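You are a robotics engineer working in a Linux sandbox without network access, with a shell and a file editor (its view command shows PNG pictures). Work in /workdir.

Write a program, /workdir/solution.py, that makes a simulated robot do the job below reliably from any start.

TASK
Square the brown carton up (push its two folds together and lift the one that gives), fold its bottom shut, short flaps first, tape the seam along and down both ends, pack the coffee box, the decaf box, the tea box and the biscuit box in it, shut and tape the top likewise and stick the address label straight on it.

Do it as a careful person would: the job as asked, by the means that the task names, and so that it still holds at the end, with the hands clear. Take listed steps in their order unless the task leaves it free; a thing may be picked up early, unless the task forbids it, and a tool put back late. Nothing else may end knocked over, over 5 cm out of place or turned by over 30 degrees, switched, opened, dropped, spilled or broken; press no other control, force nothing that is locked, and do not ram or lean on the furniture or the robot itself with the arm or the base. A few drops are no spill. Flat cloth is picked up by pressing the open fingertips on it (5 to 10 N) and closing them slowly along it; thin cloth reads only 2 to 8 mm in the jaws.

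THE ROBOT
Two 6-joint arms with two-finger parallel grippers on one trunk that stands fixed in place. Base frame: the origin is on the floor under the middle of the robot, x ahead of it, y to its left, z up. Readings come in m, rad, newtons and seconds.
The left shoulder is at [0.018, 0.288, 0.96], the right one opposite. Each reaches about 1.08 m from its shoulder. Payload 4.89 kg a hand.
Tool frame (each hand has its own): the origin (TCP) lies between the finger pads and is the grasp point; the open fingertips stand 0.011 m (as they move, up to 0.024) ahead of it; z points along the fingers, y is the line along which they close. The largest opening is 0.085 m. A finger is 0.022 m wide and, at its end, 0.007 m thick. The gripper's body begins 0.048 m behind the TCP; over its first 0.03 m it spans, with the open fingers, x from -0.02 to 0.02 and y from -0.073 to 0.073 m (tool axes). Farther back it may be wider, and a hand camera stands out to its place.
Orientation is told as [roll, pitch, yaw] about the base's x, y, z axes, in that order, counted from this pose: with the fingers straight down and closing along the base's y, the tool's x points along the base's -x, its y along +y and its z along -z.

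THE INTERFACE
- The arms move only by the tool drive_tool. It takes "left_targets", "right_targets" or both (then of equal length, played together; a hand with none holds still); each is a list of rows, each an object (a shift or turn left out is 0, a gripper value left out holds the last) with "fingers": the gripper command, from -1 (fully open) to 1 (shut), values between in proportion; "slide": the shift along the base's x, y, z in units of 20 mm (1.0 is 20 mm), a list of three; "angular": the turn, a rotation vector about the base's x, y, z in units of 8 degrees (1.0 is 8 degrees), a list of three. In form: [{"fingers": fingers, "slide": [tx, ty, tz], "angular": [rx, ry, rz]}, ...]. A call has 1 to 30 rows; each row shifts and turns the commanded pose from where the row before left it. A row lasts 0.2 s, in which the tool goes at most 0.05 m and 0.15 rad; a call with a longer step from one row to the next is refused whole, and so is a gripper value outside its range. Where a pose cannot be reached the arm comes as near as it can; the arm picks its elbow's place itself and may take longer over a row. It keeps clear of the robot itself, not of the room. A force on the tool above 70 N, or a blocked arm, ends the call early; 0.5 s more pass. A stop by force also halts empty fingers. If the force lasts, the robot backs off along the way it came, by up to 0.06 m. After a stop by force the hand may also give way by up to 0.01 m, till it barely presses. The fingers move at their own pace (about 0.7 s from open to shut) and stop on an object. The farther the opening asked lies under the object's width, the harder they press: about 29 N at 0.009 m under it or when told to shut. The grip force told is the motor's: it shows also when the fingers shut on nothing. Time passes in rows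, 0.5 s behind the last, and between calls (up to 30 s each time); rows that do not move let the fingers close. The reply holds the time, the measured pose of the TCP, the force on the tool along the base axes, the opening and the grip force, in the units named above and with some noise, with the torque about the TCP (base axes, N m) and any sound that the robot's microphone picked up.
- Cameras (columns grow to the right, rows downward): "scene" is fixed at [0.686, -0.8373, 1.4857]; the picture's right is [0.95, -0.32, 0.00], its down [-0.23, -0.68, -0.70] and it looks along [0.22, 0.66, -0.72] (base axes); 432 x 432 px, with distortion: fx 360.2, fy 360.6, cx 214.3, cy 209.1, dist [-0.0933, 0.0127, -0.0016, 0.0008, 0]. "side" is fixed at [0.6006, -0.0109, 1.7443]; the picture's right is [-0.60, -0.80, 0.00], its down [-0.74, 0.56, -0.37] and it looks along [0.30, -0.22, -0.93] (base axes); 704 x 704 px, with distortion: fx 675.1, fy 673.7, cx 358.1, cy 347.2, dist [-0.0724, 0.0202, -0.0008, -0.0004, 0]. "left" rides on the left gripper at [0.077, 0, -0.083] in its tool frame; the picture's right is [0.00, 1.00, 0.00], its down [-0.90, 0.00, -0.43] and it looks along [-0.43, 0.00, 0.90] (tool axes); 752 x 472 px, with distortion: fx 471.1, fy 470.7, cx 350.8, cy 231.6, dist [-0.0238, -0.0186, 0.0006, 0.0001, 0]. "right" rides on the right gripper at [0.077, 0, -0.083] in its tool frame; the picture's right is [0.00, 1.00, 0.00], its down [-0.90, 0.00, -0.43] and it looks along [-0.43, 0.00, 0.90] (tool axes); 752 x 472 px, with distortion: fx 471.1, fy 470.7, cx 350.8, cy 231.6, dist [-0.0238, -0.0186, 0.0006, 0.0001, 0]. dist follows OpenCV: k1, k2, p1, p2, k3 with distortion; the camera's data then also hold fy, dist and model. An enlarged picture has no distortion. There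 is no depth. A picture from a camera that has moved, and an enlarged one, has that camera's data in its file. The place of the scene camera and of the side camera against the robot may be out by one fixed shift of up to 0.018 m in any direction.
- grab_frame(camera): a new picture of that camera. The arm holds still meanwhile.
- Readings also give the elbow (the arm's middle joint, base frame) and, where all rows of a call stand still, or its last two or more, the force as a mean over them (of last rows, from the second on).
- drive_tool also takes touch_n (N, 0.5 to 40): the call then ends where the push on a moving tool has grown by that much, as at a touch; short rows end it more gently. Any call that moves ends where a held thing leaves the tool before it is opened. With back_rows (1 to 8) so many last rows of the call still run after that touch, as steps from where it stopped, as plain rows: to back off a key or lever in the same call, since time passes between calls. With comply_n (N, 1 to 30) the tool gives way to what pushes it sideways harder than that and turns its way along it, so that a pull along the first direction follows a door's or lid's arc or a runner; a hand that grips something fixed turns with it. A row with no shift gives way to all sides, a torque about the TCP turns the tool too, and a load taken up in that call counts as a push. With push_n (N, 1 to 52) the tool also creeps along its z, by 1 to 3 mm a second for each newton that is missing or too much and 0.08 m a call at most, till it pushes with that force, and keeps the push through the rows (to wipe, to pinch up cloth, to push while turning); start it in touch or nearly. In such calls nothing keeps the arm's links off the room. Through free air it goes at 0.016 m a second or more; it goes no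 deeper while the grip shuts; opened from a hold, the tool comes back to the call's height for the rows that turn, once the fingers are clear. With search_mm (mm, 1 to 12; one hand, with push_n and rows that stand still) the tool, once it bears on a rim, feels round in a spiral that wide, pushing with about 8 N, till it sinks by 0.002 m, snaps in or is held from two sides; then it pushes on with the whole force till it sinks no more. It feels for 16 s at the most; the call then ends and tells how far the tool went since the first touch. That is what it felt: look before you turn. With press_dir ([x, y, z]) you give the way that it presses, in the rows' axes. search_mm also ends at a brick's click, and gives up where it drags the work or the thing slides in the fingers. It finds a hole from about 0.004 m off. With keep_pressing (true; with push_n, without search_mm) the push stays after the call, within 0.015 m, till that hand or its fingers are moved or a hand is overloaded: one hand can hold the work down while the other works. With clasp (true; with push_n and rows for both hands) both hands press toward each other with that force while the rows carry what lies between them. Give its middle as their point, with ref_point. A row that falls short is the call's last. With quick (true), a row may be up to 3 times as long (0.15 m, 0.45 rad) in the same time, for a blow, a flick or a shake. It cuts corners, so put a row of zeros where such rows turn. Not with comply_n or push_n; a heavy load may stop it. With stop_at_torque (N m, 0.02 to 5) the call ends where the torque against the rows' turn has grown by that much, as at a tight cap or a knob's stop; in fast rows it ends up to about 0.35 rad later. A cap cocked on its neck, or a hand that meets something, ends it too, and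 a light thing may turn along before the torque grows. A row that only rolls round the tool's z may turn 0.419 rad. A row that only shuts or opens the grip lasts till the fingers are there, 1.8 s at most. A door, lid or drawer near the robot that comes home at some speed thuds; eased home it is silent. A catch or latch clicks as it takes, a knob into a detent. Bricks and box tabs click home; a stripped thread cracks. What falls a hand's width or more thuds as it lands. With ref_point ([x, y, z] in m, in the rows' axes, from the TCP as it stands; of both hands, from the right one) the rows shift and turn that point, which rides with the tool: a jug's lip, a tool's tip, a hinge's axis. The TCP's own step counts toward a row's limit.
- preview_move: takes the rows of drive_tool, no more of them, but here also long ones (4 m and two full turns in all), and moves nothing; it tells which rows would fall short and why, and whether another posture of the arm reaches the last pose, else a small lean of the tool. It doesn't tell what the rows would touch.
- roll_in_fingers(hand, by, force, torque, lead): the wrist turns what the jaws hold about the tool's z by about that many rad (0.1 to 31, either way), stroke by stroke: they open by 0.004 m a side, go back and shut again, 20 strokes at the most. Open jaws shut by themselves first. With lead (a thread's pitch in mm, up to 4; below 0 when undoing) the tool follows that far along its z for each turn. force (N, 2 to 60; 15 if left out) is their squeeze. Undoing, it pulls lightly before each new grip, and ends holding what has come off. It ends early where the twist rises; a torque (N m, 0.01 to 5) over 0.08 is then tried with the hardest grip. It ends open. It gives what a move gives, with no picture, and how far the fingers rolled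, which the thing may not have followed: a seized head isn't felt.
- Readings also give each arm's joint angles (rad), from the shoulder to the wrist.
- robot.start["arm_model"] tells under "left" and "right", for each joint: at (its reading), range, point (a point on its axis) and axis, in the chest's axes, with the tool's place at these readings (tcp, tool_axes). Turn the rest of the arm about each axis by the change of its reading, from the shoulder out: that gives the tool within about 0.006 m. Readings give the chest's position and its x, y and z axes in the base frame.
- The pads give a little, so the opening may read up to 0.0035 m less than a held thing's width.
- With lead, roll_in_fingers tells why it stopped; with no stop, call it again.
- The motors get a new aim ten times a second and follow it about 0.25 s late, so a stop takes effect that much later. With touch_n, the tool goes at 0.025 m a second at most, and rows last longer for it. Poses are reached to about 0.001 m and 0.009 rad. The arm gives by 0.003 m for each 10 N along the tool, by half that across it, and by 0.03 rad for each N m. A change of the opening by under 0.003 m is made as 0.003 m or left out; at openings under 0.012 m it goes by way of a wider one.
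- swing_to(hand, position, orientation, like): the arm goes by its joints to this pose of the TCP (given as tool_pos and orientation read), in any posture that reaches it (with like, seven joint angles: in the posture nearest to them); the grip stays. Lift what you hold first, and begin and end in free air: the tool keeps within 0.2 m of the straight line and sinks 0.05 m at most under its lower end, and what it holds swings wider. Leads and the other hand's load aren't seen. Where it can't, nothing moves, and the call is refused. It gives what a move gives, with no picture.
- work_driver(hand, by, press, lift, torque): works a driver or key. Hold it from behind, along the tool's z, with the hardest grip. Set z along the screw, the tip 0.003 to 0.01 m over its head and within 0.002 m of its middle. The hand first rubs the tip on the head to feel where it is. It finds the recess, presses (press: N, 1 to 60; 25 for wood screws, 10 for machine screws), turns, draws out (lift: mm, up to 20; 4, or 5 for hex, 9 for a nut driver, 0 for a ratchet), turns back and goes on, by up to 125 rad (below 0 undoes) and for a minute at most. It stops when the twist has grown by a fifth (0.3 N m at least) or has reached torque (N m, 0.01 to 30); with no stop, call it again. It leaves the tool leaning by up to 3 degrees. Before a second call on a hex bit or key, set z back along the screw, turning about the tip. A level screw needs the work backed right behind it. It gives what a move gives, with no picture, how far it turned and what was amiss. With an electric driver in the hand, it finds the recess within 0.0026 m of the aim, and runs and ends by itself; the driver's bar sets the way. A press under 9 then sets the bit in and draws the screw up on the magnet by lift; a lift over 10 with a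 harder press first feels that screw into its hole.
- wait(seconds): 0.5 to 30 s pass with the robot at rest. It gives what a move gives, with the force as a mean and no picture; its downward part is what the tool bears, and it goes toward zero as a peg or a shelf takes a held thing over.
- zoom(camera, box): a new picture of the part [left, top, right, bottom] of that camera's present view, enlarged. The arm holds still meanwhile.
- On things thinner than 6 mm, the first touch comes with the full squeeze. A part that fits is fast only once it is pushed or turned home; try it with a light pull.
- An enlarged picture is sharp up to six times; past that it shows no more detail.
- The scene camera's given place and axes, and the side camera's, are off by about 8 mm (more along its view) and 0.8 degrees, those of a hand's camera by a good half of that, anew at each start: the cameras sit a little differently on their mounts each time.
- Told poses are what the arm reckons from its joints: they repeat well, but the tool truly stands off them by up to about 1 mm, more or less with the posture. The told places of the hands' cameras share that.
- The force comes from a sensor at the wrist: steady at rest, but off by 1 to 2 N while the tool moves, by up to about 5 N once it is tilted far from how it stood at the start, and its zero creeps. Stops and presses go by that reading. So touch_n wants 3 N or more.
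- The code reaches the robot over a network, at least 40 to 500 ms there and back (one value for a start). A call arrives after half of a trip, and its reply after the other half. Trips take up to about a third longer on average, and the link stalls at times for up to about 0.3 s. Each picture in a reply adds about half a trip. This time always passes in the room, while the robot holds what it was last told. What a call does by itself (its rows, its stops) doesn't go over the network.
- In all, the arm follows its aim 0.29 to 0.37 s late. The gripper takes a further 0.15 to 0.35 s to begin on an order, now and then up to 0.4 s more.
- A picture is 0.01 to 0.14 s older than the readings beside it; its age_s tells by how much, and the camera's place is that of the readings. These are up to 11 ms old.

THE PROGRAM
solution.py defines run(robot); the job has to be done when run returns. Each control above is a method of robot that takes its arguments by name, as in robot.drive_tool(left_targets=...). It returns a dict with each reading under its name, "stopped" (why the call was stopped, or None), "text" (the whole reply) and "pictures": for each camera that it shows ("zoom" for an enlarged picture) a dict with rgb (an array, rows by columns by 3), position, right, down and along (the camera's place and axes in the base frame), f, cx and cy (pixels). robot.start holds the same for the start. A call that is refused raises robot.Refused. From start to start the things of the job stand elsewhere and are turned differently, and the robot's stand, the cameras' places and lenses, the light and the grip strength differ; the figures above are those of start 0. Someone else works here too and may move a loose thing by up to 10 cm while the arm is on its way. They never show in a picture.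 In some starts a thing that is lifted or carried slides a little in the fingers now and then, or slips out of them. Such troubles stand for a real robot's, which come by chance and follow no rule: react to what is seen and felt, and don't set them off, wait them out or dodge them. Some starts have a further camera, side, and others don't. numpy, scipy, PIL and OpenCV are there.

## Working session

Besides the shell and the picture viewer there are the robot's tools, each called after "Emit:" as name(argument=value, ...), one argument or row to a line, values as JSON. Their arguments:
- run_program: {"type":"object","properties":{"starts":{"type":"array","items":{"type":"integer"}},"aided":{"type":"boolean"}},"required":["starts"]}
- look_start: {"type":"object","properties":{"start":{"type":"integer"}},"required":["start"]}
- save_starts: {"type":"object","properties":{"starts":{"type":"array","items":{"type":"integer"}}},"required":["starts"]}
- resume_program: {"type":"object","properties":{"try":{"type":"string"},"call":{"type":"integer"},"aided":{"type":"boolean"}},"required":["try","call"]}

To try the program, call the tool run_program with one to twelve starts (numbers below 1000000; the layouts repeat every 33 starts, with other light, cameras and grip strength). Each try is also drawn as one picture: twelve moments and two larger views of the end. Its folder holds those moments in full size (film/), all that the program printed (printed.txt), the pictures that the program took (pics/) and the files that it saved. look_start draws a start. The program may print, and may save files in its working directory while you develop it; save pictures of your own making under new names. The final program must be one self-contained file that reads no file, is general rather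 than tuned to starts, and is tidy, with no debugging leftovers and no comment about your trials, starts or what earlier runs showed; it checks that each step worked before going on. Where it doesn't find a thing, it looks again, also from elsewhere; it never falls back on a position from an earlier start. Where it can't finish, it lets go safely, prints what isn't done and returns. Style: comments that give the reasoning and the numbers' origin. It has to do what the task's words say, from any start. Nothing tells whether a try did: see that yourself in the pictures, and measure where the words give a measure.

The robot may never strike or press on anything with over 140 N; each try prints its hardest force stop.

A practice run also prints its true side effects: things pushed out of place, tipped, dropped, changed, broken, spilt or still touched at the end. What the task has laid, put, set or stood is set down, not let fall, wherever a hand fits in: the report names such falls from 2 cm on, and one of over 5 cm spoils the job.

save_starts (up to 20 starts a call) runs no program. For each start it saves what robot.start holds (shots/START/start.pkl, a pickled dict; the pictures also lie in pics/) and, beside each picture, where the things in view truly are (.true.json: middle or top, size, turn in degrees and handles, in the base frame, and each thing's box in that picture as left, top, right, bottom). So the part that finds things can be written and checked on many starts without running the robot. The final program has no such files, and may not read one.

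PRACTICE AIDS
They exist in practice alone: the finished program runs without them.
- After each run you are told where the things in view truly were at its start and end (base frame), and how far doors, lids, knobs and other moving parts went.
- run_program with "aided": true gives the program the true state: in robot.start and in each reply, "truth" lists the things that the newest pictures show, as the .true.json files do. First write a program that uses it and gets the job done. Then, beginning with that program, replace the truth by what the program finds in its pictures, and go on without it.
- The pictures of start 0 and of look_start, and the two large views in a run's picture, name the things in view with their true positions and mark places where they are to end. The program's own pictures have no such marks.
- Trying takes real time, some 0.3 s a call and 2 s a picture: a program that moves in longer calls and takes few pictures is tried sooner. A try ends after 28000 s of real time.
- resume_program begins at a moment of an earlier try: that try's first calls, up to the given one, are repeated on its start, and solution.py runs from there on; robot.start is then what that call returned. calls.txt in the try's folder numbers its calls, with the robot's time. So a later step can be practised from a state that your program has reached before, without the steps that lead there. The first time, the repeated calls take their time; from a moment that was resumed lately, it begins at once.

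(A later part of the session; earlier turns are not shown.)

Emit:
run_program(
  starts=[33,39,73,62,51,34,48,45],
  aided=true,
)

```text
start 33: the program ran to its end; ended at 849 s after 296 calls; force stops 0; side effects: none; picture: runs/044_start33/film.png
truly, at the start (base frame, m): brown carton middle [0.836, -0.292, 0.742], turned -63.0 degrees; coffee box middle [0.737, -0.089, 0.761], turned 99.0 degrees; brown carton inside top [0.796, -0.312, 0.818], turned -63.0 degrees; decaf box middle [0.922, 0.162, 0.761], turned 30.0 degrees; tea box middle [0.834, -0.089, 0.76], turned -24.0 degrees; biscuit box middle [0.715, 0.05, 0.759], turned 2.0 degrees; address label middle [1.008, -0.134, 0.815], turned -95.0 degrees; brown carton left bottom flap middle [0.744, -0.299, 0.748], turned to 0.0 degrees (shut 90.0, open 0.0); brown carton front bottom flap middle [0.756, -0.332, 0.742], turned to 0.0 degrees (shut 90.0, open 0.0); brown carton left wall middle [0.82, -0.261, 0.748], turned to 2.0 degrees (shut 90.0, open 0.0); brown carton back bottom flap middle [0.824, -0.466, 0.751], turned to 0.0 degrees (shut 90.0, open 0.0); brown carton back wall middle [0.903, -0.426, 0.751], turned to 178.0 degrees (shut 90.0, open 0.0); brown carton left top flap middle [0.896, -0.223, 0.748], turned to 0.0 degrees (shut 90.0, open 0.0); brown carton front top flap middle [0.915, -0.252, 0.742], turned to 0.0 degrees (shut 90.0, open 0.0); brown carton back top flap middle [0.982, -0.386, 0.751], turned to 0.0 degrees (shut 90.0, open 0.0)
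truly, at the end (base frame, m): brown carton middle [0.662, -0.147, 0.866], turned -71.0 degrees; coffee box middle [0.706, 0.137, 0.761], turned -180.0 degrees; brown carton inside top [0.735, -0.122, 0.911], turned -71.0 degrees; decaf box middle [0.922, 0.162, 0.761], turned 30.0 degrees; tea box middle [0.692, 0.21, 0.76], turned 91.0 degrees; biscuit box middle [0.811, 0.152, 0.759], turned 0.0 degrees; address label middle [1.008, -0.134, 0.815], turned -95.0 degrees; brown carton front bottom flap middle [0.688, -0.138, 0.944], turned to 45.3 degrees (shut 90.0, open 0.0); brown carton right bottom flap middle [0.76, -0.192, 0.915], turned to 87.2 degrees (shut 90.0, open 0.0); brown carton right wall middle [0.772, -0.229, 0.866], turned to 89.1 degrees (shut 90.0, open 0.0)
truly, parts that move: brown carton left bottom flap turns from 90 (shut) to 0 (open) degrees: 0 at the start, 0 to 126.9 on the way, 87.3 at the end; brown carton front bottom flap turns from 90 (shut) to 0 (open) degrees: 0 at the start, -0.1 to 90.3 on the way, 45.3 at the end; brown carton left wall turns from 90 (shut) to 0 (open) degrees: 2 at the start, 2 to 93.5 on the way, 89.1 at the end; brown carton back bottom flap turns from 90 (shut) to 0 (open) degrees: 0 at the start, -0.4 to 86.1 on the way, 43.3 at the end; brown carton back wall turns from 90 (shut) to 0 (open) degrees: 178 at the start, 86.5 to 178 on the way, 90.9 at the end; brown carton left top flap turns from 90 (shut) to 0 (open) degrees: 0 at the start, 0 to 0 on the way, 0 at the end; brown carton front top flap turns from 90 (shut) to 0 (open) degrees: 0 at the start, 0 to 1.4 on the way, 1.3 at the end; brown carton back top flap turns from 90 (shut) to 0 (open) degrees: 0 at the start, 0 to 1.6 on the way,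 1.5 at the end
Could not shut and tape the bottom: the tape gun does not sit well in the fingers.
Could not shut and tape the bottom: the tape gun does not sit well in the fingers.
Could not shut and tape the bottom: the tape gun does not sit well in the fingers.
Could not shut and tape the bottom: the tape gun does not sit well in the fingers.
Could not shut and tape the bottom: the tape gun does not sit well in the fingers.
Could not shut and tape the bottom: the tape gun does not sit well in the fingers.
Could not shut and tape the bottom: the tape gun does not sit well in the fingers.
Not done: shut and tape the bottom; lay it on its side; stand it upright; pack the boxes; shut and tape the top; stick the label on.

start 39: the program ran to its end; ended at 348 s after 149 calls; force stops 0; side effects: none; picture: runs/044_start39/film.png
truly, at the start (base frame, m): brown carton middle [0.747, -0.163, 0.742], turned -94.0 degrees; coffee box middle [0.71, 0.072, 0.761], turned 29.0 degrees; brown carton inside top [0.703, -0.16, 0.818], turned -94.0 degrees; decaf box middle [1.057, 0.191, 0.761], turned -94.0 degrees; tea box middle [0.731, 0.269, 0.76], turned -33.0 degrees; biscuit box middle [0.823, 0.152, 0.759], turned 99.0 degrees; address label middle [0.961, 0.057, 0.815], turned -103.0 degrees; brown carton back bottom flap middle [0.648, -0.306, 0.751], turned to 0.0 degrees (shut 90.0, open 0.0); brown carton front bottom flap middle [0.659, -0.157, 0.742], turned to 0.0 degrees (shut 90.0, open 0.0); brown carton back wall middle [0.737, -0.313, 0.751], turned to 178.0 degrees (shut 90.0, open 0.0); brown carton left bottom flap middle [0.665, -0.122, 0.748], turned to 0.0 degrees (shut 90.0, open 0.0); brown carton left wall middle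 [0.75, -0.128, 0.748], turned to 2.0 degrees (shut 90.0, open 0.0); brown carton back top flap middle [0.826, -0.319, 0.751], turned to 0.0 degrees (shut 90.0, open 0.0); brown carton front top flap middle [0.836, -0.169, 0.742], turned to 0.0 degrees (shut 90.0, open 0.0); brown carton left top flap middle [0.835, -0.134, 0.748], turned to 0.0 degrees (shut 90.0, open 0.0)
truly, at the end (base frame, m): brown carton middle [0.292, -0.234, 0.117], turned -119.0 degrees; coffee box middle [0.707, 0.136, 0.761], turned 0.0 degrees; brown carton inside top [0.332, -0.255, 0.041], turned -119.0 degrees; decaf box middle [1.057, 0.191, 0.761], turned -94.0 degrees; tea box middle [0.731, 0.269, 0.76], turned -33.0 degrees; biscuit box middle [0.823, 0.152, 0.759], turned 99.0 degrees; address label middle [0.961, 0.057, 0.815], turned -103.0 degrees
truly, parts that move: brown carton back bottom flap turns from 90 (shut) to 0 (open) degrees: 0 at the start, -0.2 to 0 on the way, -0.2 at the end; brown carton front bottom flap turns from 90 (shut) to 0 (open) degrees: 0 at the start, 0 to 0 on the way, 0 at the end; brown carton back wall turns from 90 (shut) to 0 (open) degrees: 178 at the start, 85.4 to 178 on the way, 85.4 at the end; brown carton left bottom flap turns from 90 (shut) to 0 (open) degrees: 0 at the start, 0 to 0 on the way, 0 at the end; brown carton left wall turns from 90 (shut) to 0 (open) degrees: 2 at the start, 2 to 94.6 on the way, 94.6 at the end; brown carton back top flap turns from 90 (shut) to 0 (open) degrees: 0 at the start, 0 to 0 on the way, 0 at the end; brown carton front top flap turns from 90 (shut) to 0 (open) degrees: 0 at the start, 0 to 9.5 on the way, 9.5 at the end; brown carton left top flap turns from 90 (shut) to 0 (open)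 degrees: 0 at the start, 0 to 0.1 on the way, 0.1 at the end
Could not stand it on its top flaps: the carton does not look as it should.
Could not stand it on its top flaps: the carton does not look as it should.
Could not stand it on its top flaps: the carton does not look as it should.
Could not stand it on its top flaps: the carton does not look as it should.
Could not stand it on its top flaps: the carton does not look as it should.
Could not stand it on its top flaps: the carton does not look as it should.
Could not stand it on its top flaps: the carton does not look as it should.
Not done: stand it on its top flaps; shut and tape the bottom; lay it on its side; stand it upright; pack the boxes; shut and tape the top; stick the label on.

start 73: the program ran to its end; ended at 1148 s after 406 calls; force stops 0; side effects: none; picture: runs/044_start73/film.png
truly, at the start (base frame, m): brown carton middle [0.696, -0.295, 0.742], turned -66.0 degrees; coffee box middle [0.679, -0.086, 0.761], turned 7.0 degrees; brown carton inside top [0.655, -0.314, 0.818], turned -66.0 degrees; decaf box middle [0.811, -0.072, 0.761], turned 90.0 degrees; tea box middle [0.934, -0.209, 0.76], turned 4.0 degrees; biscuit box middle [0.766, 0.088, 0.759], turned -71.0 degrees; address label middle [0.925, -0.034, 0.815], turned -92.0 degrees; brown carton front bottom flap middle [0.615, -0.332, 0.742], turned to 0.0 degrees (shut 90.0, open 0.0); label feeder middle [0.928, -0.034, 0.777], turned -92.0 degrees; brown carton left bottom flap middle [0.604, -0.298, 0.748], turned to 0.0 degrees (shut 90.0, open 0.0); brown carton back bottom flap middle [0.677, -0.469, 0.751], turned to 0.0 degrees (shut 90.0, open 0.0); brown carton left top flap middle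 [0.759, -0.228, 0.748], turned to 0.0 degrees (shut 90.0, open 0.0); brown carton left wall middle [0.681, -0.263, 0.748], turned to 2.0 degrees (shut 90.0, open 0.0); brown carton back wall middle [0.758, -0.432, 0.751], turned to 178.0 degrees (shut 90.0, open 0.0); brown carton front top flap middle [0.777, -0.259, 0.742], turned to 0.0 degrees (shut 90.0, open 0.0)
truly, at the end (base frame, m): brown carton middle [0.752, -0.169, 0.793], turned -72.0 degrees; coffee box middle [0.659, -0.148, 0.768], turned 109.0 degrees; brown carton inside top [0.679, -0.193, 0.748], turned -72.0 degrees; decaf box middle [0.693, -0.244, 0.768], turned -71.0 degrees; tea box middle [0.661, -0.15, 0.809], turned 109.0 degrees; biscuit box middle [0.694, -0.244, 0.808], turned -71.0 degrees; address label middle [0.645, -0.213, 0.845], turned -161.0 degrees; brown carton back top flap middle [0.643, -0.208, 0.843], turned to 90.1 degrees (shut 90.0, open 0.0); brown carton right top flap middle [0.702, -0.265, 0.839], turned to 89.8 degrees (shut 90.0, open 0.0); brown carton back wall middle [0.607, -0.22, 0.792], turned to 91.0 degrees (shut 90.0, open 0.0); brown carton right wall middle [0.715, -0.301, 0.792], turned to 89.0 degrees (shut 90.0, open 0.0)
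truly, parts that move: brown carton front bottom flap turns from 90 (shut) to 0 (open) degrees: 0 at the start, 0 to 90.3 on the way, 89.9 at the end; brown carton left bottom flap turns from 90 (shut) to 0 (open) degrees: 0 at the start, 0 to 130.8 on the way, 89.7 at the end; brown carton back bottom flap turns from 90 (shut) to 0 (open) degrees: 0 at the start, -0.3 to 90.3 on the way, 90 at the end; brown carton left top flap turns from 90 (shut) to 0 (open) degrees: 0 at the start, 0 to 90 on the way, 89.8 at the end; brown carton left wall turns from 90 (shut) to 0 (open) degrees: 2 at the start, 2 to 93.9 on the way, 89 at the end; brown carton back wall turns from 90 (shut) to 0 (open) degrees: 178 at the start, 86.1 to 178 on the way, 91 at the end; brown carton front top flap turns from 90 (shut) to 0 (open) degrees: 0 at the start, -0.1 to 90.3 on the way, 90.1 at the end; brown carton back top flap turns from 90 (shut) to 0 (open) degrees: 0 at the start, -0.4 to 90.3 on the way, 90.1 at the end
All steps are done.

start 62: the program ran to its end; ended at 630 s after 215 calls; force stops 0; side effects: none; picture: runs/044_start62/film.png
truly, at the start (base frame, m): brown carton middle [0.841, -0.305, 0.742], turned -94.0 degrees; coffee box middle [0.86, 0.052, 0.761], turned -15.0 degrees; brown carton inside top [0.797, -0.302, 0.818], turned -94.0 degrees; decaf box middle [0.75, 0.17, 0.761], turned -130.0 degrees; tea box middle [0.874, -0.061, 0.76], turned -58.0 degrees; biscuit box middle [0.763, -0.086, 0.759], turned -59.0 degrees; address label middle [1.04, 0.055, 0.815], turned -69.0 degrees; brown carton back bottom flap middle [0.743, -0.448, 0.751], turned to 0.0 degrees (shut 90.0, open 0.0); brown carton back wall middle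 [0.831, -0.455, 0.751], turned to 178.0 degrees (shut 90.0, open 0.0); brown carton front bottom flap middle [0.753, -0.299, 0.742], turned to 0.0 degrees (shut 90.0, open 0.0); brown carton left bottom flap middle [0.759, -0.264, 0.748], turned to 0.0 degrees (shut 90.0, open 0.0); brown carton left wall middle [0.844, -0.27, 0.748], turned to 2.0 degrees (shut 90.0, open 0.0); brown carton back top flap middle [0.92, -0.461, 0.751], turned to 0.0 degrees (shut 90.0, open 0.0); brown carton front top flap middle [0.93, -0.311, 0.742], turned to 0.0 degrees (shut 90.0, open 0.0)
truly, at the end (base frame, m): brown carton middle [0.739, 0.199, 0.742], turned -77.0 degrees; coffee box middle [0.922, 0.192, 0.761], turned 0.0 degrees; brown carton inside top [0.696, 0.188, 0.819], turned -77.0 degrees; decaf box middle [0.753, -0.708, 0.761], turned 180.0 degrees; tea box middle [0.845, -0.622, 0.76], turned 90.0 degrees; biscuit box middle [0.753, -0.619, 0.759], turned 0.0 degrees; address label middle [1.04, 0.055, 0.815], turned -69.0 degrees
truly, parts that move: brown carton back bottom flap turns from 90 (shut) to 0 (open) degrees: 0 at the start, 0 to 0.8 on the way, 0.7 at the end; brown carton back wall turns from 90 (shut) to 0 (open) degrees: 178 at the start, 86.7 to 178 on the way, 174.9 at the end; brown carton front bottom flap turns from 90 (shut) to 0 (open) degrees: 0 at the start, -1.8 to 0.1 on the way, -0.2 at the end; brown carton left bottom flap turns from 90 (shut) to 0 (open) degrees: 0 at the start, 0 to 2.4 on the way, 0.6 at the end; brown carton left wall turns from 90 (shut) to 0 (open) degrees: 2 at the start, 2 to 93.3 on the way, 5.1 at the end; brown carton back top flap turns from 90 (shut) to 0 (open) degrees: 0 at the start, 0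 to 0.1 on the way, 0.1 at the end; brown carton front top flap turns from 90 (shut) to 0 (open) degrees: 0 at the start, 0 to 0.3 on the way, 0.2 at the end; brown carton left top flap turns from 90 (shut) to 0 (open) degrees: 0 at the start, 0 to 0.1 on the way, 0.1 at the end
Could not stand it on its top flaps: the carton has not turned.
Could not stand it on its top flaps: the carton has not turned.
Could not stand it on its top flaps: the carton has not turned.
Could not stand it on its top flaps: the carton has not turned.
Could not stand it on its top flaps: the carton has not turned.
Could not stand it on its top flaps: the carton has not turned.
Could not stand it on its top flaps: the carton has not turned.
Not done: stand it on its top flaps; shut and tape the bottom; lay it on its side; stand it upright; pack the boxes; shut and tape the top; stick the label on.

start 51: the program ran to its end; ended at 782 s after 283 calls; force stops 0; side effects: none; picture: runs/044_start51/film.png
truly, at the start (base frame, m): brown carton middle [0.806, -0.14, 0.742], turned -63.0 degrees; coffee box middle [0.598, 0.017, 0.761], turned -45.0 degrees; brown carton inside top [0.766, -0.16, 0.818], turned -63.0 degrees; decaf box middle [0.64, 0.263, 0.761], turned 172.0 degrees; tea box middle [0.698, 0.078, 0.76], turned -82.0 degrees; biscuit box middle [0.807, 0.158, 0.759], turned -82.0 degrees; address label middle [0.918, 0.109, 0.815], turned -92.0 degrees; brown carton back bottom flap middle [0.794, -0.314, 0.751], turned to 0.0 degrees (shut 90.0, open 0.0); brown carton front bottom flap middle [0.726, -0.18, 0.742], turned to 0.1 degrees (shut 90.0, open 0.0); brown carton right bottom flap middle [0.813, -0.344, 0.744], turned to 0.0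 degrees (shut 90.0, open 0.0); brown carton left bottom flap middle [0.714, -0.147, 0.748], turned to 0.0 degrees (shut 90.0, open 0.0); brown carton back wall middle [0.873, -0.274, 0.751], turned to 178.0 degrees (shut 90.0, open 0.0); brown carton left wall middle [0.79, -0.109, 0.748], turned to 2.0 degrees (shut 90.0, open 0.0); red tape gun middle [0.756, -0.525, 0.769], turned -16.0 degrees; label feeder middle [0.921, 0.109, 0.777], turned -92.0 degrees; brown carton back top flap middle [0.953, -0.234, 0.751], turned to -0.1 degrees (shut 90.0, open 0.0)
truly, at the end (base frame, m): brown carton middle [0.554, -0.168, 0.866], turned -71.0 degrees; coffee box middle [0.593, 0.12, 0.761], turned 0.0 degrees; brown carton inside top [0.626, -0.143, 0.911], turned -71.0 degrees; decaf box middle [0.64, 0.263, 0.761], turned 172.0 degrees; tea box middle [0.697, 0.12, 0.76], turned 0.0 degrees; biscuit box middle [0.807, 0.158, 0.759], turned -82.0 degrees; address label middle [0.918, 0.109, 0.815], turned -92.0 degrees; brown carton front bottom flap middle [0.579, -0.159, 0.944], turned to 45.0 degrees (shut 90.0, open 0.0); brown carton right bottom flap middle [0.651, -0.213, 0.915], turned to 87.3 degrees (shut 90.0, open 0.0); brown carton right wall middle [0.663, -0.249, 0.866], turned to 89.0 degrees (shut 90.0, open 0.0); brown carton back bottom flap middle [0.674, -0.128, 0.945], turned to 43.9 degrees (shut 90.0, open 0.0); brown carton left bottom flap middle [0.602, -0.074, 0.915], turned to 87.4 degrees (shut 90.0, open 0.0); brown carton right top flap middle [0.663, -0.249, 0.782], turned to -0.0 degrees (shut 90.0, open 0.0)
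truly, parts that move: brown carton back bottom flap turns from 90 (shut) to 0 (open) degrees: 0 at the start, -0.4 to 86.7 on the way, 43.9 at the end; brown carton front bottom flap turns from 90 (shut) to 0 (open) degrees: 0.1 at the start, 0.1 to 89.8 on the way, 45 at the end; brown carton right bottom flap turns from 90 (shut) to 0 (open) degrees: 0 at the start, 0 to 128.3 on the way, 87.3 at the end; brown carton left bottom flap turns from 90 (shut) to 0 (open) degrees: 0 at the start, 0 to 124.7 on the way, 87.4 at the end; brown carton back wall turns from 90 (shut) to 0 (open) degrees: 178 at the start, 86.6 to 178 on the way, 91 at the end; brown carton left wall turns from 90 (shut) to 0 (open) degrees: 2 at the start, 2 to 93.4 on the way, 89 at the end; brown carton back top flap turns from 90 (shut) to 0 (open) degrees: -0.1 at the start, -0.9 to 1.6 on the way, 1.4 at the end; brown carton front top flap turns from 90 (shut) to 0 (open) degrees: 0 at the start, 0 to 1.8 on the way, 0.3 at the end
Could not shut and tape the bottom: the tape gun does not sit well in the fingers.
Could not shut and tape the bottom: the tape gun does not sit well in the fingers.
Could not shut and tape the bottom: the tape gun does not sit well in the fingers.
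Could not shut and tape the bottom: the tape gun does not sit well in the fingers.
Could not shut and tape the bottom: the tape gun does not sit well in the fingers.
Could not shut and tape the bottom: the tape gun does not sit well in the fingers.
Could not shut and tape the bottom: the tape gun does not sit well in the fingers.
Not done: shut and tape the bottom; lay it on its side; stand it upright; pack the boxes; shut and tape the top; stick the label on.

start 34: the program ran to its end; ended at 1009 s after 373 calls; force stops 0; side effects: none; picture: runs/044_start34/film.png
truly, at the start (base frame, m): brown carton middle [0.706, -0.086, 0.742], turned -94.0 degrees; coffee box middle [0.554, 0.192, 0.761], turned -170.0 degrees; brown carton inside top [0.662, -0.083, 0.818], turned -94.0 degrees; decaf box middle [0.641, 0.32, 0.761], turned 138.0 degrees; tea box middle [0.65, 0.103, 0.76], turned -99.0 degrees; biscuit box middle [0.775, 0.206, 0.759], turned -93.0 degrees; address label middle [0.893, 0.075, 0.815], turned -101.0 degrees; brown carton back bottom flap middle [0.606, -0.229, 0.751], turned to 0.0 degrees (shut 90.0, open 0.0); brown carton back wall middle [0.695, -0.236, 0.751], turned to 178.0 degrees (shut 90.0, open 0.0); brown carton right wall middle [0.692, -0.271, 0.744], turned to 2.0 degrees (shut 90.0, open 0.0); brown carton back top flap middle [0.783, -0.243, 0.751], turned to 0.0 degrees (shut 90.0, open 0.0); brown carton right top flap middle [0.777, -0.277, 0.744], turned to -0.0 degrees (shut 90.0, open 0.0); brown carton front bottom flap middle [0.618, -0.079, 0.742], turned to 0.0 degrees (shut 90.0, open 0.0); brown carton left bottom flap middle [0.624, -0.045, 0.748], turned to 0.0 degrees (shut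 90.0, open 0.0); red tape gun middle [0.675, -0.492, 0.769], turned 2.0 degrees; brown carton left wall middle [0.709, -0.051, 0.748], turned to 2.0 degrees (shut 90.0, open 0.0)
truly, at the end (base frame, m): brown carton middle [0.654, -0.085, 0.793], turned -74.0 degrees; coffee box middle [0.564, -0.059, 0.768], turned -74.0 degrees; brown carton inside top [0.58, -0.106, 0.748], turned -74.0 degrees; decaf box middle [0.592, -0.157, 0.768], turned 106.0 degrees; tea box middle [0.566, -0.061, 0.809], turned -74.0 degrees; biscuit box middle [0.594, -0.156, 0.808], turned -74.0 degrees; address label middle [0.545, -0.121, 0.845], turned -164.0 degrees; brown carton right top flap middle [0.6, -0.178, 0.839], turned to 89.8 degrees (shut 90.0, open 0.0); brown carton right wall middle [0.611, -0.215, 0.792], turned to 89.0 degrees (shut 90.0, open 0.0); brown carton back top flap middle [0.544, -0.119, 0.843], turned to 90.1 degrees (shut 90.0, open 0.0); red tape gun middle [0.678, -0.492, 0.769], turned 2.0 degrees
truly, parts that move: brown carton back bottom flap turns from 90 (shut) to 0 (open) degrees: 0 at the start, -0.6 to 90.3 on the way, 90 at the end; brown carton back wall turns from 90 (shut) to 0 (open) degrees: 178 at the start, 86.1 to 178 on the way, 91 at the end; brown carton right wall turns from 90 (shut) to 0 (open) degrees: 2 at the start, 2 to 93.9 on the way, 89 at the end; brown carton back top flap turns from 90 (shut) to 0 (open) degrees: 0 at the start, 0 to 90.3 on the way, 90.1 at the end; brown carton right top flap turns from 90 (shut) to 0 (open) degrees: -0 at the start, -0 to 90 on the way, 89.8 at the end; brown carton front bottom flap turns from 90 (shut) to 0 (open) degrees: 0 at the start, -0.1 to 90.3 on the way, 90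 at the end; brown carton left bottom flap turns from 90 (shut) to 0 (open) degrees: 0 at the start, 0 to 128.7 on the way, 89.7 at the end; brown carton left wall turns from 90 (shut) to 0 (open) degrees: 2 at the start, 2 to 93.9 on the way, 89 at the end
Could not pack the boxes: the left hand has lost what it carried.
All steps are done.

start 48: the program ran to its end; ended at 1269 s after 449 calls; force stops 0; side effects: none; picture: runs/044_start48/film.png
truly, at the start (base frame, m): brown carton middle [0.77, -0.205, 0.742], turned -90.0 degrees; coffee box middle [0.757, 0.027, 0.761], turned 16.0 degrees; brown carton inside top [0.725, -0.205, 0.818], turned -90.0 degrees; decaf box middle [0.642, 0.18, 0.761], turned -93.0 degrees; tea box middle [0.763, 0.136, 0.76], turned 19.0 degrees; biscuit box middle [0.95, -0.104, 0.759], turned 96.0 degrees; address label middle [0.933, 0.02, 0.815], turned -90.0 degrees; brown carton back bottom flap middle [0.681, -0.355, 0.751], turned to 0.0 degrees (shut 90.0, open 0.0); brown carton right bottom flap middle [0.685, -0.39, 0.744], turned to -0.0 degrees (shut 90.0, open 0.0); brown carton front bottom flap middle [0.681, -0.205, 0.742], turned to 0.0 degrees (shut 90.0, open 0.0); brown carton back wall middle [0.77, -0.355, 0.751], turned to 178.0 degrees (shut 90.0, open 0.0); brown carton left bottom flap middle [0.685, -0.17, 0.748], turned to 0.0 degrees (shut 90.0, open 0.0); brown carton right wall middle [0.77, -0.39, 0.744], turned to 2.0 degrees (shut 90.0, open 0.0); brown carton left wall middle [0.77, -0.17, 0.748], turned to 2.0 degrees (shut 90.0, open 0.0); brown carton back top flap middle [0.859, -0.355, 0.751], turned to 0.0 degrees (shut 90.0, open 0.0); brown carton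 right top flap middle [0.855, -0.39, 0.744], turned to -0.0 degrees (shut 90.0, open 0.0)
truly, at the end (base frame, m): brown carton middle [0.755, -0.148, 0.792], turned -72.0 degrees; coffee box middle [0.666, -0.127, 0.768], turned 108.0 degrees; brown carton inside top [0.682, -0.172, 0.748], turned -72.0 degrees; decaf box middle [0.697, -0.221, 0.768], turned 109.0 degrees; tea box middle [0.663, -0.126, 0.809], turned 108.0 degrees; biscuit box middle [0.696, -0.222, 0.808], turned -72.0 degrees; address label middle [0.648, -0.189, 0.845], turned -162.0 degrees; brown carton back top flap middle [0.646, -0.187, 0.843], turned to 90.1 degrees (shut 90.0, open 0.0); brown carton right top flap middle [0.705, -0.243, 0.839], turned to 89.8 degrees (shut 90.0, open 0.0); brown carton back wall middle [0.61, -0.199, 0.792], turned to 91.0 degrees (shut 90.0, open 0.0)
truly, parts that move: brown carton back bottom flap turns from 90 (shut) to 0 (open) degrees: 0 at the start, -0.4 to 90.3 on the way, 90 at the end; brown carton right bottom flap turns from 90 (shut) to 0 (open) degrees: -0 at the start, -0 to 125.3 on the way, 89.7 at the end; brown carton front bottom flap turns from 90 (shut) to 0 (open) degrees: 0 at the start, 0 to 90.3 on the way, 90 at the end; brown carton back wall turns from 90 (shut) to 0 (open) degrees: 178 at the start, 86.1 to 178 on the way, 91 at the end; brown carton left bottom flap turns from 90 (shut) to 0 (open) degrees: 0 at the start, 0 to 128.8 on the way, 89.7 at the end; brown carton right wall turns from 90 (shut) to 0 (open) degrees: 2 at the start, 2 to 93.9 on the way, 89 at the end; brown carton left wall turns from 90 (shut) to 0 (open) degrees: 2 at the start, 2 to 93.9 on the way, 89 at the end; brown carton back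 top flap turns from 90 (shut) to 0 (open) degrees: 0 at the start, 0 to 90.3 on the way, 90.1 at the end
Could not pack the boxes: the right hand has lost what it carried.
Could not pack the boxes: the right hand has lost what it carried.
Could not pack the boxes: the right hand has lost what it carried.
All steps are done.

start 45: the program ran to its end; ended at 1563 s after 557 calls; force stops 0; side effects: none; picture: runs/044_start45/film.png
truly, at the start (base frame, m): brown carton middle [0.725, -0.104, 0.742], turned -15.0 degrees; coffee box middle [0.677, 0.128, 0.761], turned 11.0 degrees; brown carton inside top [0.713, -0.147, 0.818], turned -15.0 degrees; decaf box middle [0.707, 0.233, 0.761], turned -149.0 degrees; tea box middle [0.862, 0.09, 0.76], turned -71.0 degrees; biscuit box middle [0.75, 0.346, 0.759], turned 9.0 degrees; address label middle [0.937, 0.258, 0.815], turned -105.0 degrees; brown carton left bottom flap middle [0.669, -0.177, 0.748], turned to 0.0 degrees (shut 90.0, open 0.0); brown carton left wall middle [0.691, -0.095, 0.748], turned to 2.0 degrees (shut 90.0, open 0.0); brown carton front bottom flap middle [0.702, -0.19, 0.742], turned to 0.0 degrees (shut 90.0, open 0.0); brown carton left top flap middle [0.712, -0.013, 0.748], turned to 0.0 degrees (shut 90.0, open 0.0); brown carton front top flap middle [0.747, -0.018, 0.742], turned to 0.0 degrees (shut 90.0, open 0.0); brown carton back bottom flap middle [0.847, -0.228, 0.751], turned to 0.0 degrees (shut 90.0, open 0.0); brown carton back wall middle [0.87, -0.142, 0.751], turned to 178.0 degrees (shut 90.0, open 0.0); brown carton back top flap middle [0.892, -0.056, 0.751], turned to 0.0 degrees (shut 90.0, open 0.0)
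truly, at the end (base frame, m): brown carton middle [0.756, -0.03, 0.793], turned -72.0 degrees; coffee box middle [0.667, -0.011, 0.768], turned 109.0 degrees; brown carton inside top [0.683, -0.054, 0.748], turned -72.0 degrees; decaf box middle [0.699, -0.106, 0.768], turned 109.0 degrees; tea box middle [0.668, -0.012, 0.809], turned 109.0 degrees; biscuit box middle [0.699, -0.104, 0.808], turned -72.0 degrees; address label middle [0.648, -0.068, 0.845], turned -163.0 degrees
truly, parts that move: brown carton left bottom flap turns from 90 (shut) to 0 (open) degrees: 0 at the start, 0 to 129.7 on the way, 89.7 at the end; brown carton left wall turns from 90 (shut) to 0 (open) degrees: 2 at the start, 2 to 94 on the way, 89 at the end; brown carton front bottom flap turns from 90 (shut) to 0 (open) degrees: 0 at the start, 0 to 90.3 on the way, 89.9 at the end; brown carton left top flap turns from 90 (shut) to 0 (open) degrees: 0 at the start, 0 to 90 on the way, 89.8 at the end; brown carton front top flap turns from 90 (shut) to 0 (open) degrees: 0 at the start, -1.2 to 90.3 on the way, 90.1 at the end; brown carton back bottom flap turns from 90 (shut) to 0 (open) degrees: 0 at the start, -0.4 to 90.3 on the way, 89.9 at the end; brown carton back wall turns from 90 (shut) to 0 (open) degrees: 178 at the start, 86 to 178 on the way, 91 at the end; brown carton back top flap turns from 90 (shut) to 0 (open) degrees: 0 at the start, 0 to 90.3 on the way, 90.1 at the end
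Could not shut and tape the bottom: the tape gun does not sit well in the fingers.
Could not shut and tape the bottom: the tape gun does not sit well in the fingers.
Could not shut and tape the top: the tape gun does not sit well in the fingers.
Could not shut and tape the top: the tape gun does not sit well in the fingers.
Could not shut and tape the top: the tape gun does not sit well in the fingers.
Could not shut and tape the top: the tape gun does not sit well in the fingers.
Could not shut and tape the top: the tape gun does not sit well in the fingers.
Could not shut and tape the top: the tape gun does not sit well in the fingers.
All steps are done.
```

```bash
cd /workdir; for s in 33 51 45 73 34 48; do echo "## $s"; grep -E "gun_grasp" runs/044_start$s/log.txt | cut -c1-120; done; grep finished runs/044*/log.txt
```

```text
## 33
   gun_grasp False (array([ 1.875,  0.75 , -0.375]), 0.4382014870643616)
   gun_grasp False (array([ 1.75 , -0.375,  0.   ]), 0.5262231230735779)
   gun_grasp False (array([ 1.25 ,  0.   , -1.125]), 0.4094791114330292)
   gun_grasp False (array([ 1.625, -0.875, -0.25 ]), 0.5256650447845459)
   gun_grasp False (array([ 0.5  , -0.875,  0.25 ]), 0.40258660912513733)
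   gun_grasp False (array([ 1.125, -1.75 ,  1.   ]), 0.5226122736930847)
   gun_grasp False (array([ 0.375,  0.25 , -1.5  ]), 0.4291706085205078)
   gun_grasp False (array([ 0.75 , -0.125, -0.25 ]), 0.518403172492981)
   gun_grasp False (array([ 1.25 , -0.625,  0.   ]), 0.4165370464324951)
   gun_grasp False (array([ 1.25 , -1.625,  0.625]), 0.5151533484458923)
   gun_grasp False (array([ 1.5  , -0.375, -1.   ]), 0.4047921895980835)
   gun_grasp False (array([ 1.25 , -1.125,  0.   ]), 0.5198624134063721)
   gun_grasp False (array([ 1.375,  0.75 , -0.875]), 0.44307059049606323)
   gun_grasp False (array([ 1.25, -0.5 , -0.5 ]), 0.5407565832138062)
## 51
   gun_grasp False (array([-10.875, -10.125,  35.5  ]), 0.5179746747016907)
   gun_grasp True (array([-10.5  ,  -9.625,  36.125]), 0.5914610624313354)
   gun_grasp False (array([-10.5  ,  -9.625,  35.625]), 0.5138050317764282)
   gun_grasp True (array([-11.25,  -9.75,  36.  ]), 0.5777783989906311)
   gun_grasp False (array([-11. ,  -9.5,  36. ]), 0.5177210569381714)
   gun_grasp True (array([-11.25 ,  -9.625,  35.625]), 0.575474739074707)
   gun_grasp False (array([-10.75 , -13.375,  33.125]), 0.4936256408691406)
   gun_grasp True (array([-11.  ,  -9.75,  35.5 ]), 0.5935054421424866)
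   gun_grasp True (array([-8.625, -9.625, 29.5  ]), 0.5742329955101013)
   gun_grasp True (array([-8.75, -7.  , 31.5 ]), 0.6368744969367981)
   gun_grasp False (array([-11.75 , -12.375,  34.375]), 0.4950191378593445)
   gun_grasp True (array([-12.  ,  -9.75,  36.  ]), 0.5881334543228149)
   gun_grasp True (array([ -9.   , -10.625,  28.75 ]), 0.5582029819488525)
   gun_grasp True (array([-8.625, -6.375, 31.5  ]), 0.639005184173584)
## 45
   gun_grasp False (array([-10.25, -12.  ,  34.  ]), 0.4409829378128052)
   gun_grasp False (array([-10.25, -10.25,  35.  ]), 0.5065184831619263)
   gun_grasp False (array([ -9.75, -11.  ,  29.5 ]), 0.4731730818748474)
   gun_grasp False (array([-10.   ,  -8.875,  31.25 ]), 0.5122900009155273)
   gun_grasp True (array([-0.125,  0.375,  3.125]), 0.5872274041175842)
   gun_grasp False (array([ -9., -11.,  31.]), 0.445465624332428)
   gun_grasp False (array([-9.625, -9.25 , 32.25 ]), 0.4888438582420349)
   gun_grasp False (array([-11.   , -13.875,  32.   ]), 0.4022930860519409)
   gun_grasp False (array([-10.5, -11.5,  34. ]), 0.47190743684768677)
   gun_grasp False (array([-10.625, -12.375,  30.25 ]), 0.4325028657913208)
   gun_grasp False (array([-11.125,  -9.875,  31.875]), 0.4799269735813141)
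   gun_grasp False (array([-11.  , -11.75,  32.  ]), 0.4065503180027008)
   gun_grasp False (array([-10.5  ,  -9.875,  33.875]), 0.47053396701812744)
   gun_grasp False (array([ -1.375, -14.375,  32.5  ]), 0.39392024278640747)
   gun_grasp False (array([-10.875,  -9.25 ,  36.25 ]), 0.4756511449813843)
   gun_grasp False (array([-10.5  , -13.875,  32.   ]), 0.41538724303245544)
   gun_grasp False (array([-11.   , -10.125,  34.   ]), 0.4829949140548706)
   gun_grasp True (array([-0.5 , -0.25,  5.  ]), 0.5614499449729919)
## 73
   gun_grasp True (array([-0.125, -0.5  ,  1.   ]), 0.699555516242981)
   gun_grasp True (array([-0.625, -0.25 , -0.5  ]), 0.7080100774765015)
## 34
   gun_grasp True (array([ 3.75,  1.  , -0.5 ]), 0.6907902359962463)
   gun_grasp True (array([ 2.5  ,  1.   , -0.375]), 0.6098913550376892)
## 48
   gun_grasp True (array([-2.  ,  1.5 ,  4.25]), 0.7787810564041138)
   gun_grasp True (array([1.25, 1.  , 0.  ]), 0.7686135768890381)
runs/044_start33/log.txt:=== finished at call 296 real 1088
runs/044_start34/log.txt:=== finished at call 373 real 1413
runs/044_start39/log.txt:=== finished at call 149 real 405
runs/044_start45/log.txt:=== finished at call 557 real 2066
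runs/044_start48/log.txt:=== finished at call 449 real 1638
runs/044_start51/log.txt:=== finished at call 283 real 1044
runs/044_start62/log.txt:=== finished at call 215 real 702
runs/044_start73/log.txt:=== finished at call 406 real 1540
```

View /workdir/runs/044_start39/film.png

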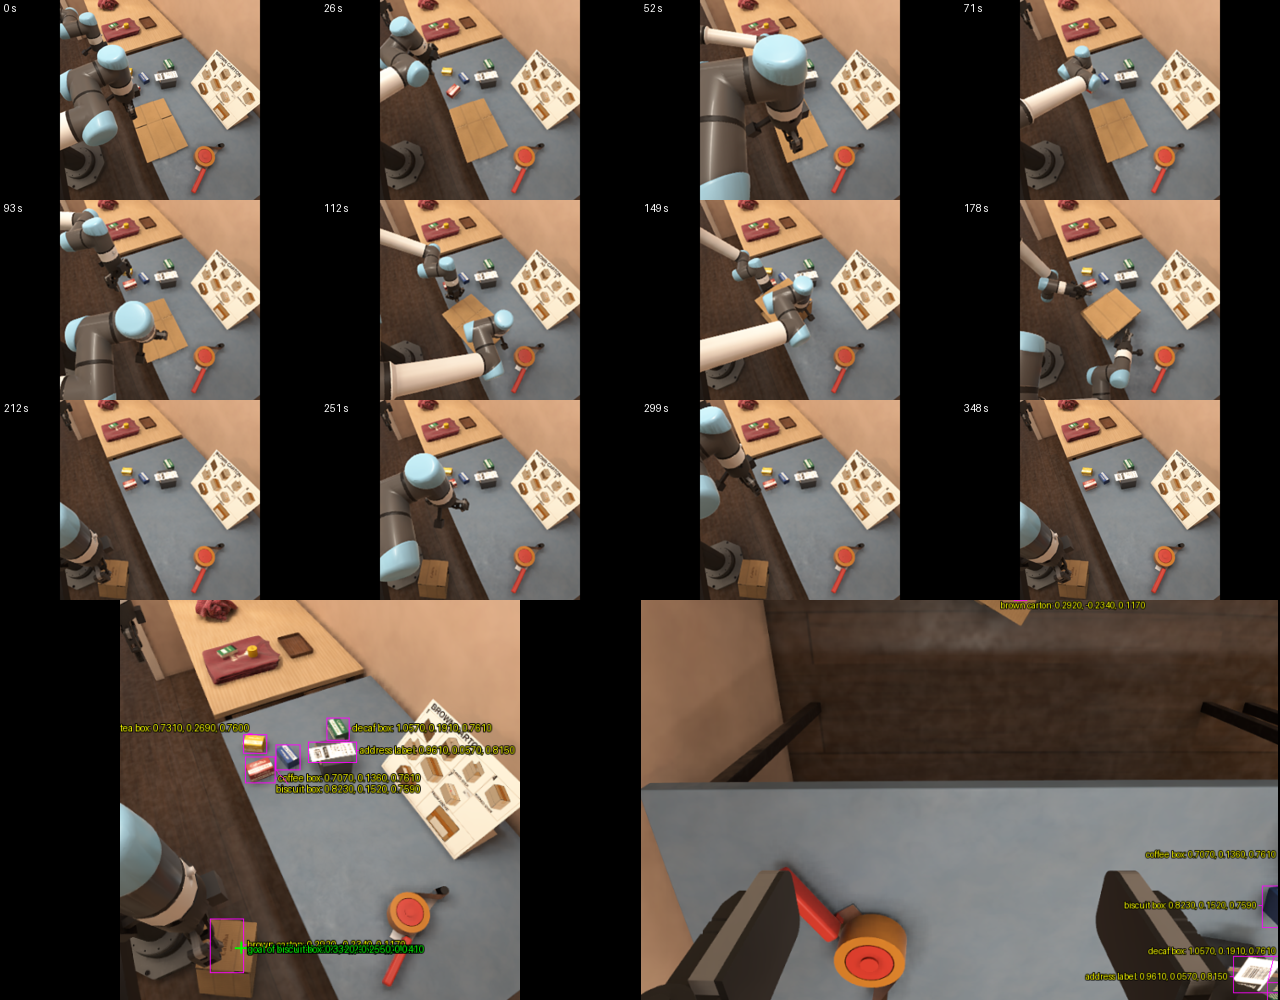

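```bash
cd /workdir && sed -n '/=== step 1/,/!!!/p' runs/044_start39/log.txt | tail -62 | cut -c1-200
```

```text
[28] t80 move_box>park_box:1165 R[694 136 845]e[-0 -0 1]F[-0 -0 -0]w72.8
[29] t86 travel>rest:927 R[480 -420 1150]e[0 0 0]F[-0 0 -0]w72.8
[30] t90 look>travel:922 L[643 -98 1081]e[-0 -0 -0]F[0 -0 -0]w84.8
[31] PIC left see_carton>look:946
[32] t93 look>travel:922 R[644 -382 1082]e[0 1 0]F[0 -0 1]w85.2
[33] PIC right see_carton>look:946
   carton (0.741 -0.240 -3.5) -> (0.740 -0.239 -3.2) flat [90.  0.  0.  0.] err -1,-1,0.8 0.94 kbf=0 ktf=0 kw=178 fbf=0 ftf=0 lbf=0 ltf=0 lw=2 rbf=-0 rtf=-0 rw=2
[34] t96 bring_flat>travel:922 L[750 -76 823]e[0 -0 0]F[-0 1 -1]w0.0
[35] t99 bring_flat>travel:922 R[730 -402 823]e[-0 -0 -0]F[0 -0 0]w0.0
[36] t103 bring_flat>feel:336 L[750 -76 774]e[-0 0 17]F[1 -1 -0]w0.0 >> TOUCH
[37] t106 bring_flat>feel:336 R[731 -402 777]e[-0 -0 20]F[-0 0 2]w0.0 >> stopped in row 15 (right hand): the force on the tool change
[38] t108 square>bring_flat:1288 L[750 -76 773]e[-0 0 5]F[-1 1 8]w0.0 R[731 -402 777]e[-0 -0 6]F[-2 0 13]w0.0
[39] t111 square>bring_flat:1289 L[697 -47 773]e[0 -1 5]F[1 -2 8]w0.0 R[791 -360 777]e[0 -2 6]F[-2 -4 12]w0.0
[40] t112 square>bring_flat:1290 L[697 -45 828]e[-0 0 -0]F[-0 -0 -2]w0.0 R[791 -358 831]e[0 0 0]F[0 -0 -0]w0.0
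[41] t115 look>travel:922 L[647 -59 1082]e[-0 0 0]F[-0 0 -1]w85.2
[42] PIC left see_carton>look:946
[43] t118 look>travel:922 R[647 -344 1081]e[0 0 -0]F[0 -1 1]w85.2
[44] PIC right see_carton>look:946
   carton (0.744 -0.202 17.0) -> (0.745 -0.204 16.0) flat [90.  0.  0.  0.] err -0,-1,1.0 0.95 kbf=0 ktf=0 kw=178 fbf=0 ftf=0 lbf=0 ltf=0 lw=2 rbf=-0 rtf=-0 rw=2
[45] t121 open_flat>travel:922 L[688 -5 832]e[0 1 -0]F[0 -0 -1]w50.4
[46] t124 open_flat>travel:922 R[802 -404 832]e[-0 0 -0]F[0 0 1]w50.4
[47] t129 open_flat>feel:336 L[688 -5 763]e[0 1 21]F[1 1 -0]w50.4 >> TOUCH
[48] t134 open_flat>feel:336 R[803 -404 762]e[0 0 19]F[1 -0 1]w50.4 >> stopped in row 21 (right hand): the force on the tool change
[49] t134 square>open_flat:1320 L[688 -5 763]e[0 1 0]F[1 0 -0]w50.4
[50] t137 open_flat>feel:336 R[797 -388 766]e[4 -16 -0]F[1 -1 0]w50.4 >> stopped in row 10 (right hand): the force on the tool change
[51] t138 square>open_flat:1324 R[797 -386 768]e[1 -2 1]F[2 -6 0]w50.4
[52] t140 square>open_flat:1325 R[797 -385 781]e[1 -2 2]F[2 -7 -0]w50.4
[53] t142 square>open_flat:1326 L[688 -3 763]e[-1 7 0]F[-6 20 4]w50.8 R[797 -384 782]e[2 -6 3]F[6 -17 2]w50.4
[54] t144 square>open_flat:1327 L[688 -3 763]e[-0 2 0]F[-1 8 1]w50.4 R[798 -385 786]e[1 -2 2]F[2 -7 -0]w50.4
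[55] t149 square>open_flat:1335 L[684 5 764]e[-1 0 0]F[0 0 -2]w50.4 R[755 -235 912]e[1 0 4]F[0 -2 7]w50.8
[56] t151 square>open_flat:1338 L[643 150 973]e[-1 1 -1]F[0 -0 -2]w50.4
[57] t157 square>open_flat:1340 R[774 -303 894]e[0 0 1]F[0 0 0]w50.4
[58] t158 square>open_flat:1341 R[782 -332 934]e[0 -0 1]F[0 -0 -0]w50.4
[59] t161 look>travel:922 L[633 -11 1134]e[-1 0 -1]F[0 -0 -1]w85.2
[60] PIC left see_carton>look:946
[61] t164 look>travel:922 R[634 -296 1135]e[0 0 1]F[1 0 1]w85.2
[62] PIC right see_carton>look:946
   carton (0.731 -0.154 16.0) -> (0.728 -0.155 15.9) tube [60.  0.  0.  0.] err -1,-2,-0.1 0.93 kbf=0 ktf=0 kw=122 fbf=0 ftf=0 lbf=0 ltf=0 lw=58 rbf=-0 rtf=-0 rw=58
=== step 2 stand it on its top flaps at call 62 cpu 11 real 203
[63] t165 look>travel:922 L[630 -12 1133]e[-1 1 -0]F[-0 0 -1]w85.2
[64] PIC left see_carton>look:946
[65] t166 look>travel:922 R[632 -296 1134]e[1 1 1]F[0 -0 0]w85.2
[66] PIC right see_carton>look:946
   carton (0.728 -0.155 15.9) -> (0.728 -0.154 16.1) tube [59.  0.  0.  0.] err -1,-1,0.1 0.93 kbf=0 ktf=0 kw=122 lbf=0 ltf=0 lw=58 rbf=-0 rtf=-0 rw=58
[67] t173 clasp>travel:922 L[666 16 834]e[-0 -0 -1]F[0 -1 -2]w0.0
[68] t178 clasp>travel:922 R[767 -331 836]e[1 1 1]F[3 -0 3]w0.0
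[69] t179 tip_over>clasp:1375 L[672 -8 815]e[-1 0 -0]F[0 -1 -3]w0.0 R[759 -307 816]e[0 0 1]F[3 -0 3]w0.0
[70] t181 tip_over>clasp:1376 L[678 -24 818]e[-1 7 2]F[-4 19 4]w0.0 R[753 -290 818]e[0 -5 2]F[6 -16 5]w0.0
[71] t187 tip_over>clasp:1377 L[691 2 881]e[0 4 3]F[-4 12 4]w0.0 R[770 -257 883]e[2 -3 5]F[5 -12 7]w0.0
[72] t189 tip_over>clasp:1378 L[675 50 898]e[-0 0 -0]F[-0 1 -3]w0.0 R[784 -304 899]e[0 1 1]F[1 -0 -1]w0.0 >> heard: thud
[73] t192 look>travel:922 L[625 12 1178]e[-0 0 0]F[1 1 -1]w85.2
[74] PIC left see_carton>look:946
[75] t196 look>travel:922 R[625 -271 1178]e[0 1 1]F[0 0 0]w84.8
[76] PIC right see_carton>look:946
   carton (0.722 -0.130 17.0) -> None 0.34 
[77] t200 look>travel:922 L[582 -78 1225]e[0 1 -0]F[1 1 -0]w85.2
[78] PIC left see_carton>look:946
[79] t204 travel>rest:927 L[479 420 1150]e[-1 0 -0]F[0 1 -1]w85.2
[80] t207 look>travel:922 R[581 -180 1227]e[-0 1 1]F[0 -0 0]w84.8
[81] PIC right see_carton>look:946
   carton (0.722 -0.130 17.0) -> None 0.08 
!!! Could not stand it on its top flaps: the carton does not look as it should. <lambda>:1729>tip_over:1386>see_carton:1042
```

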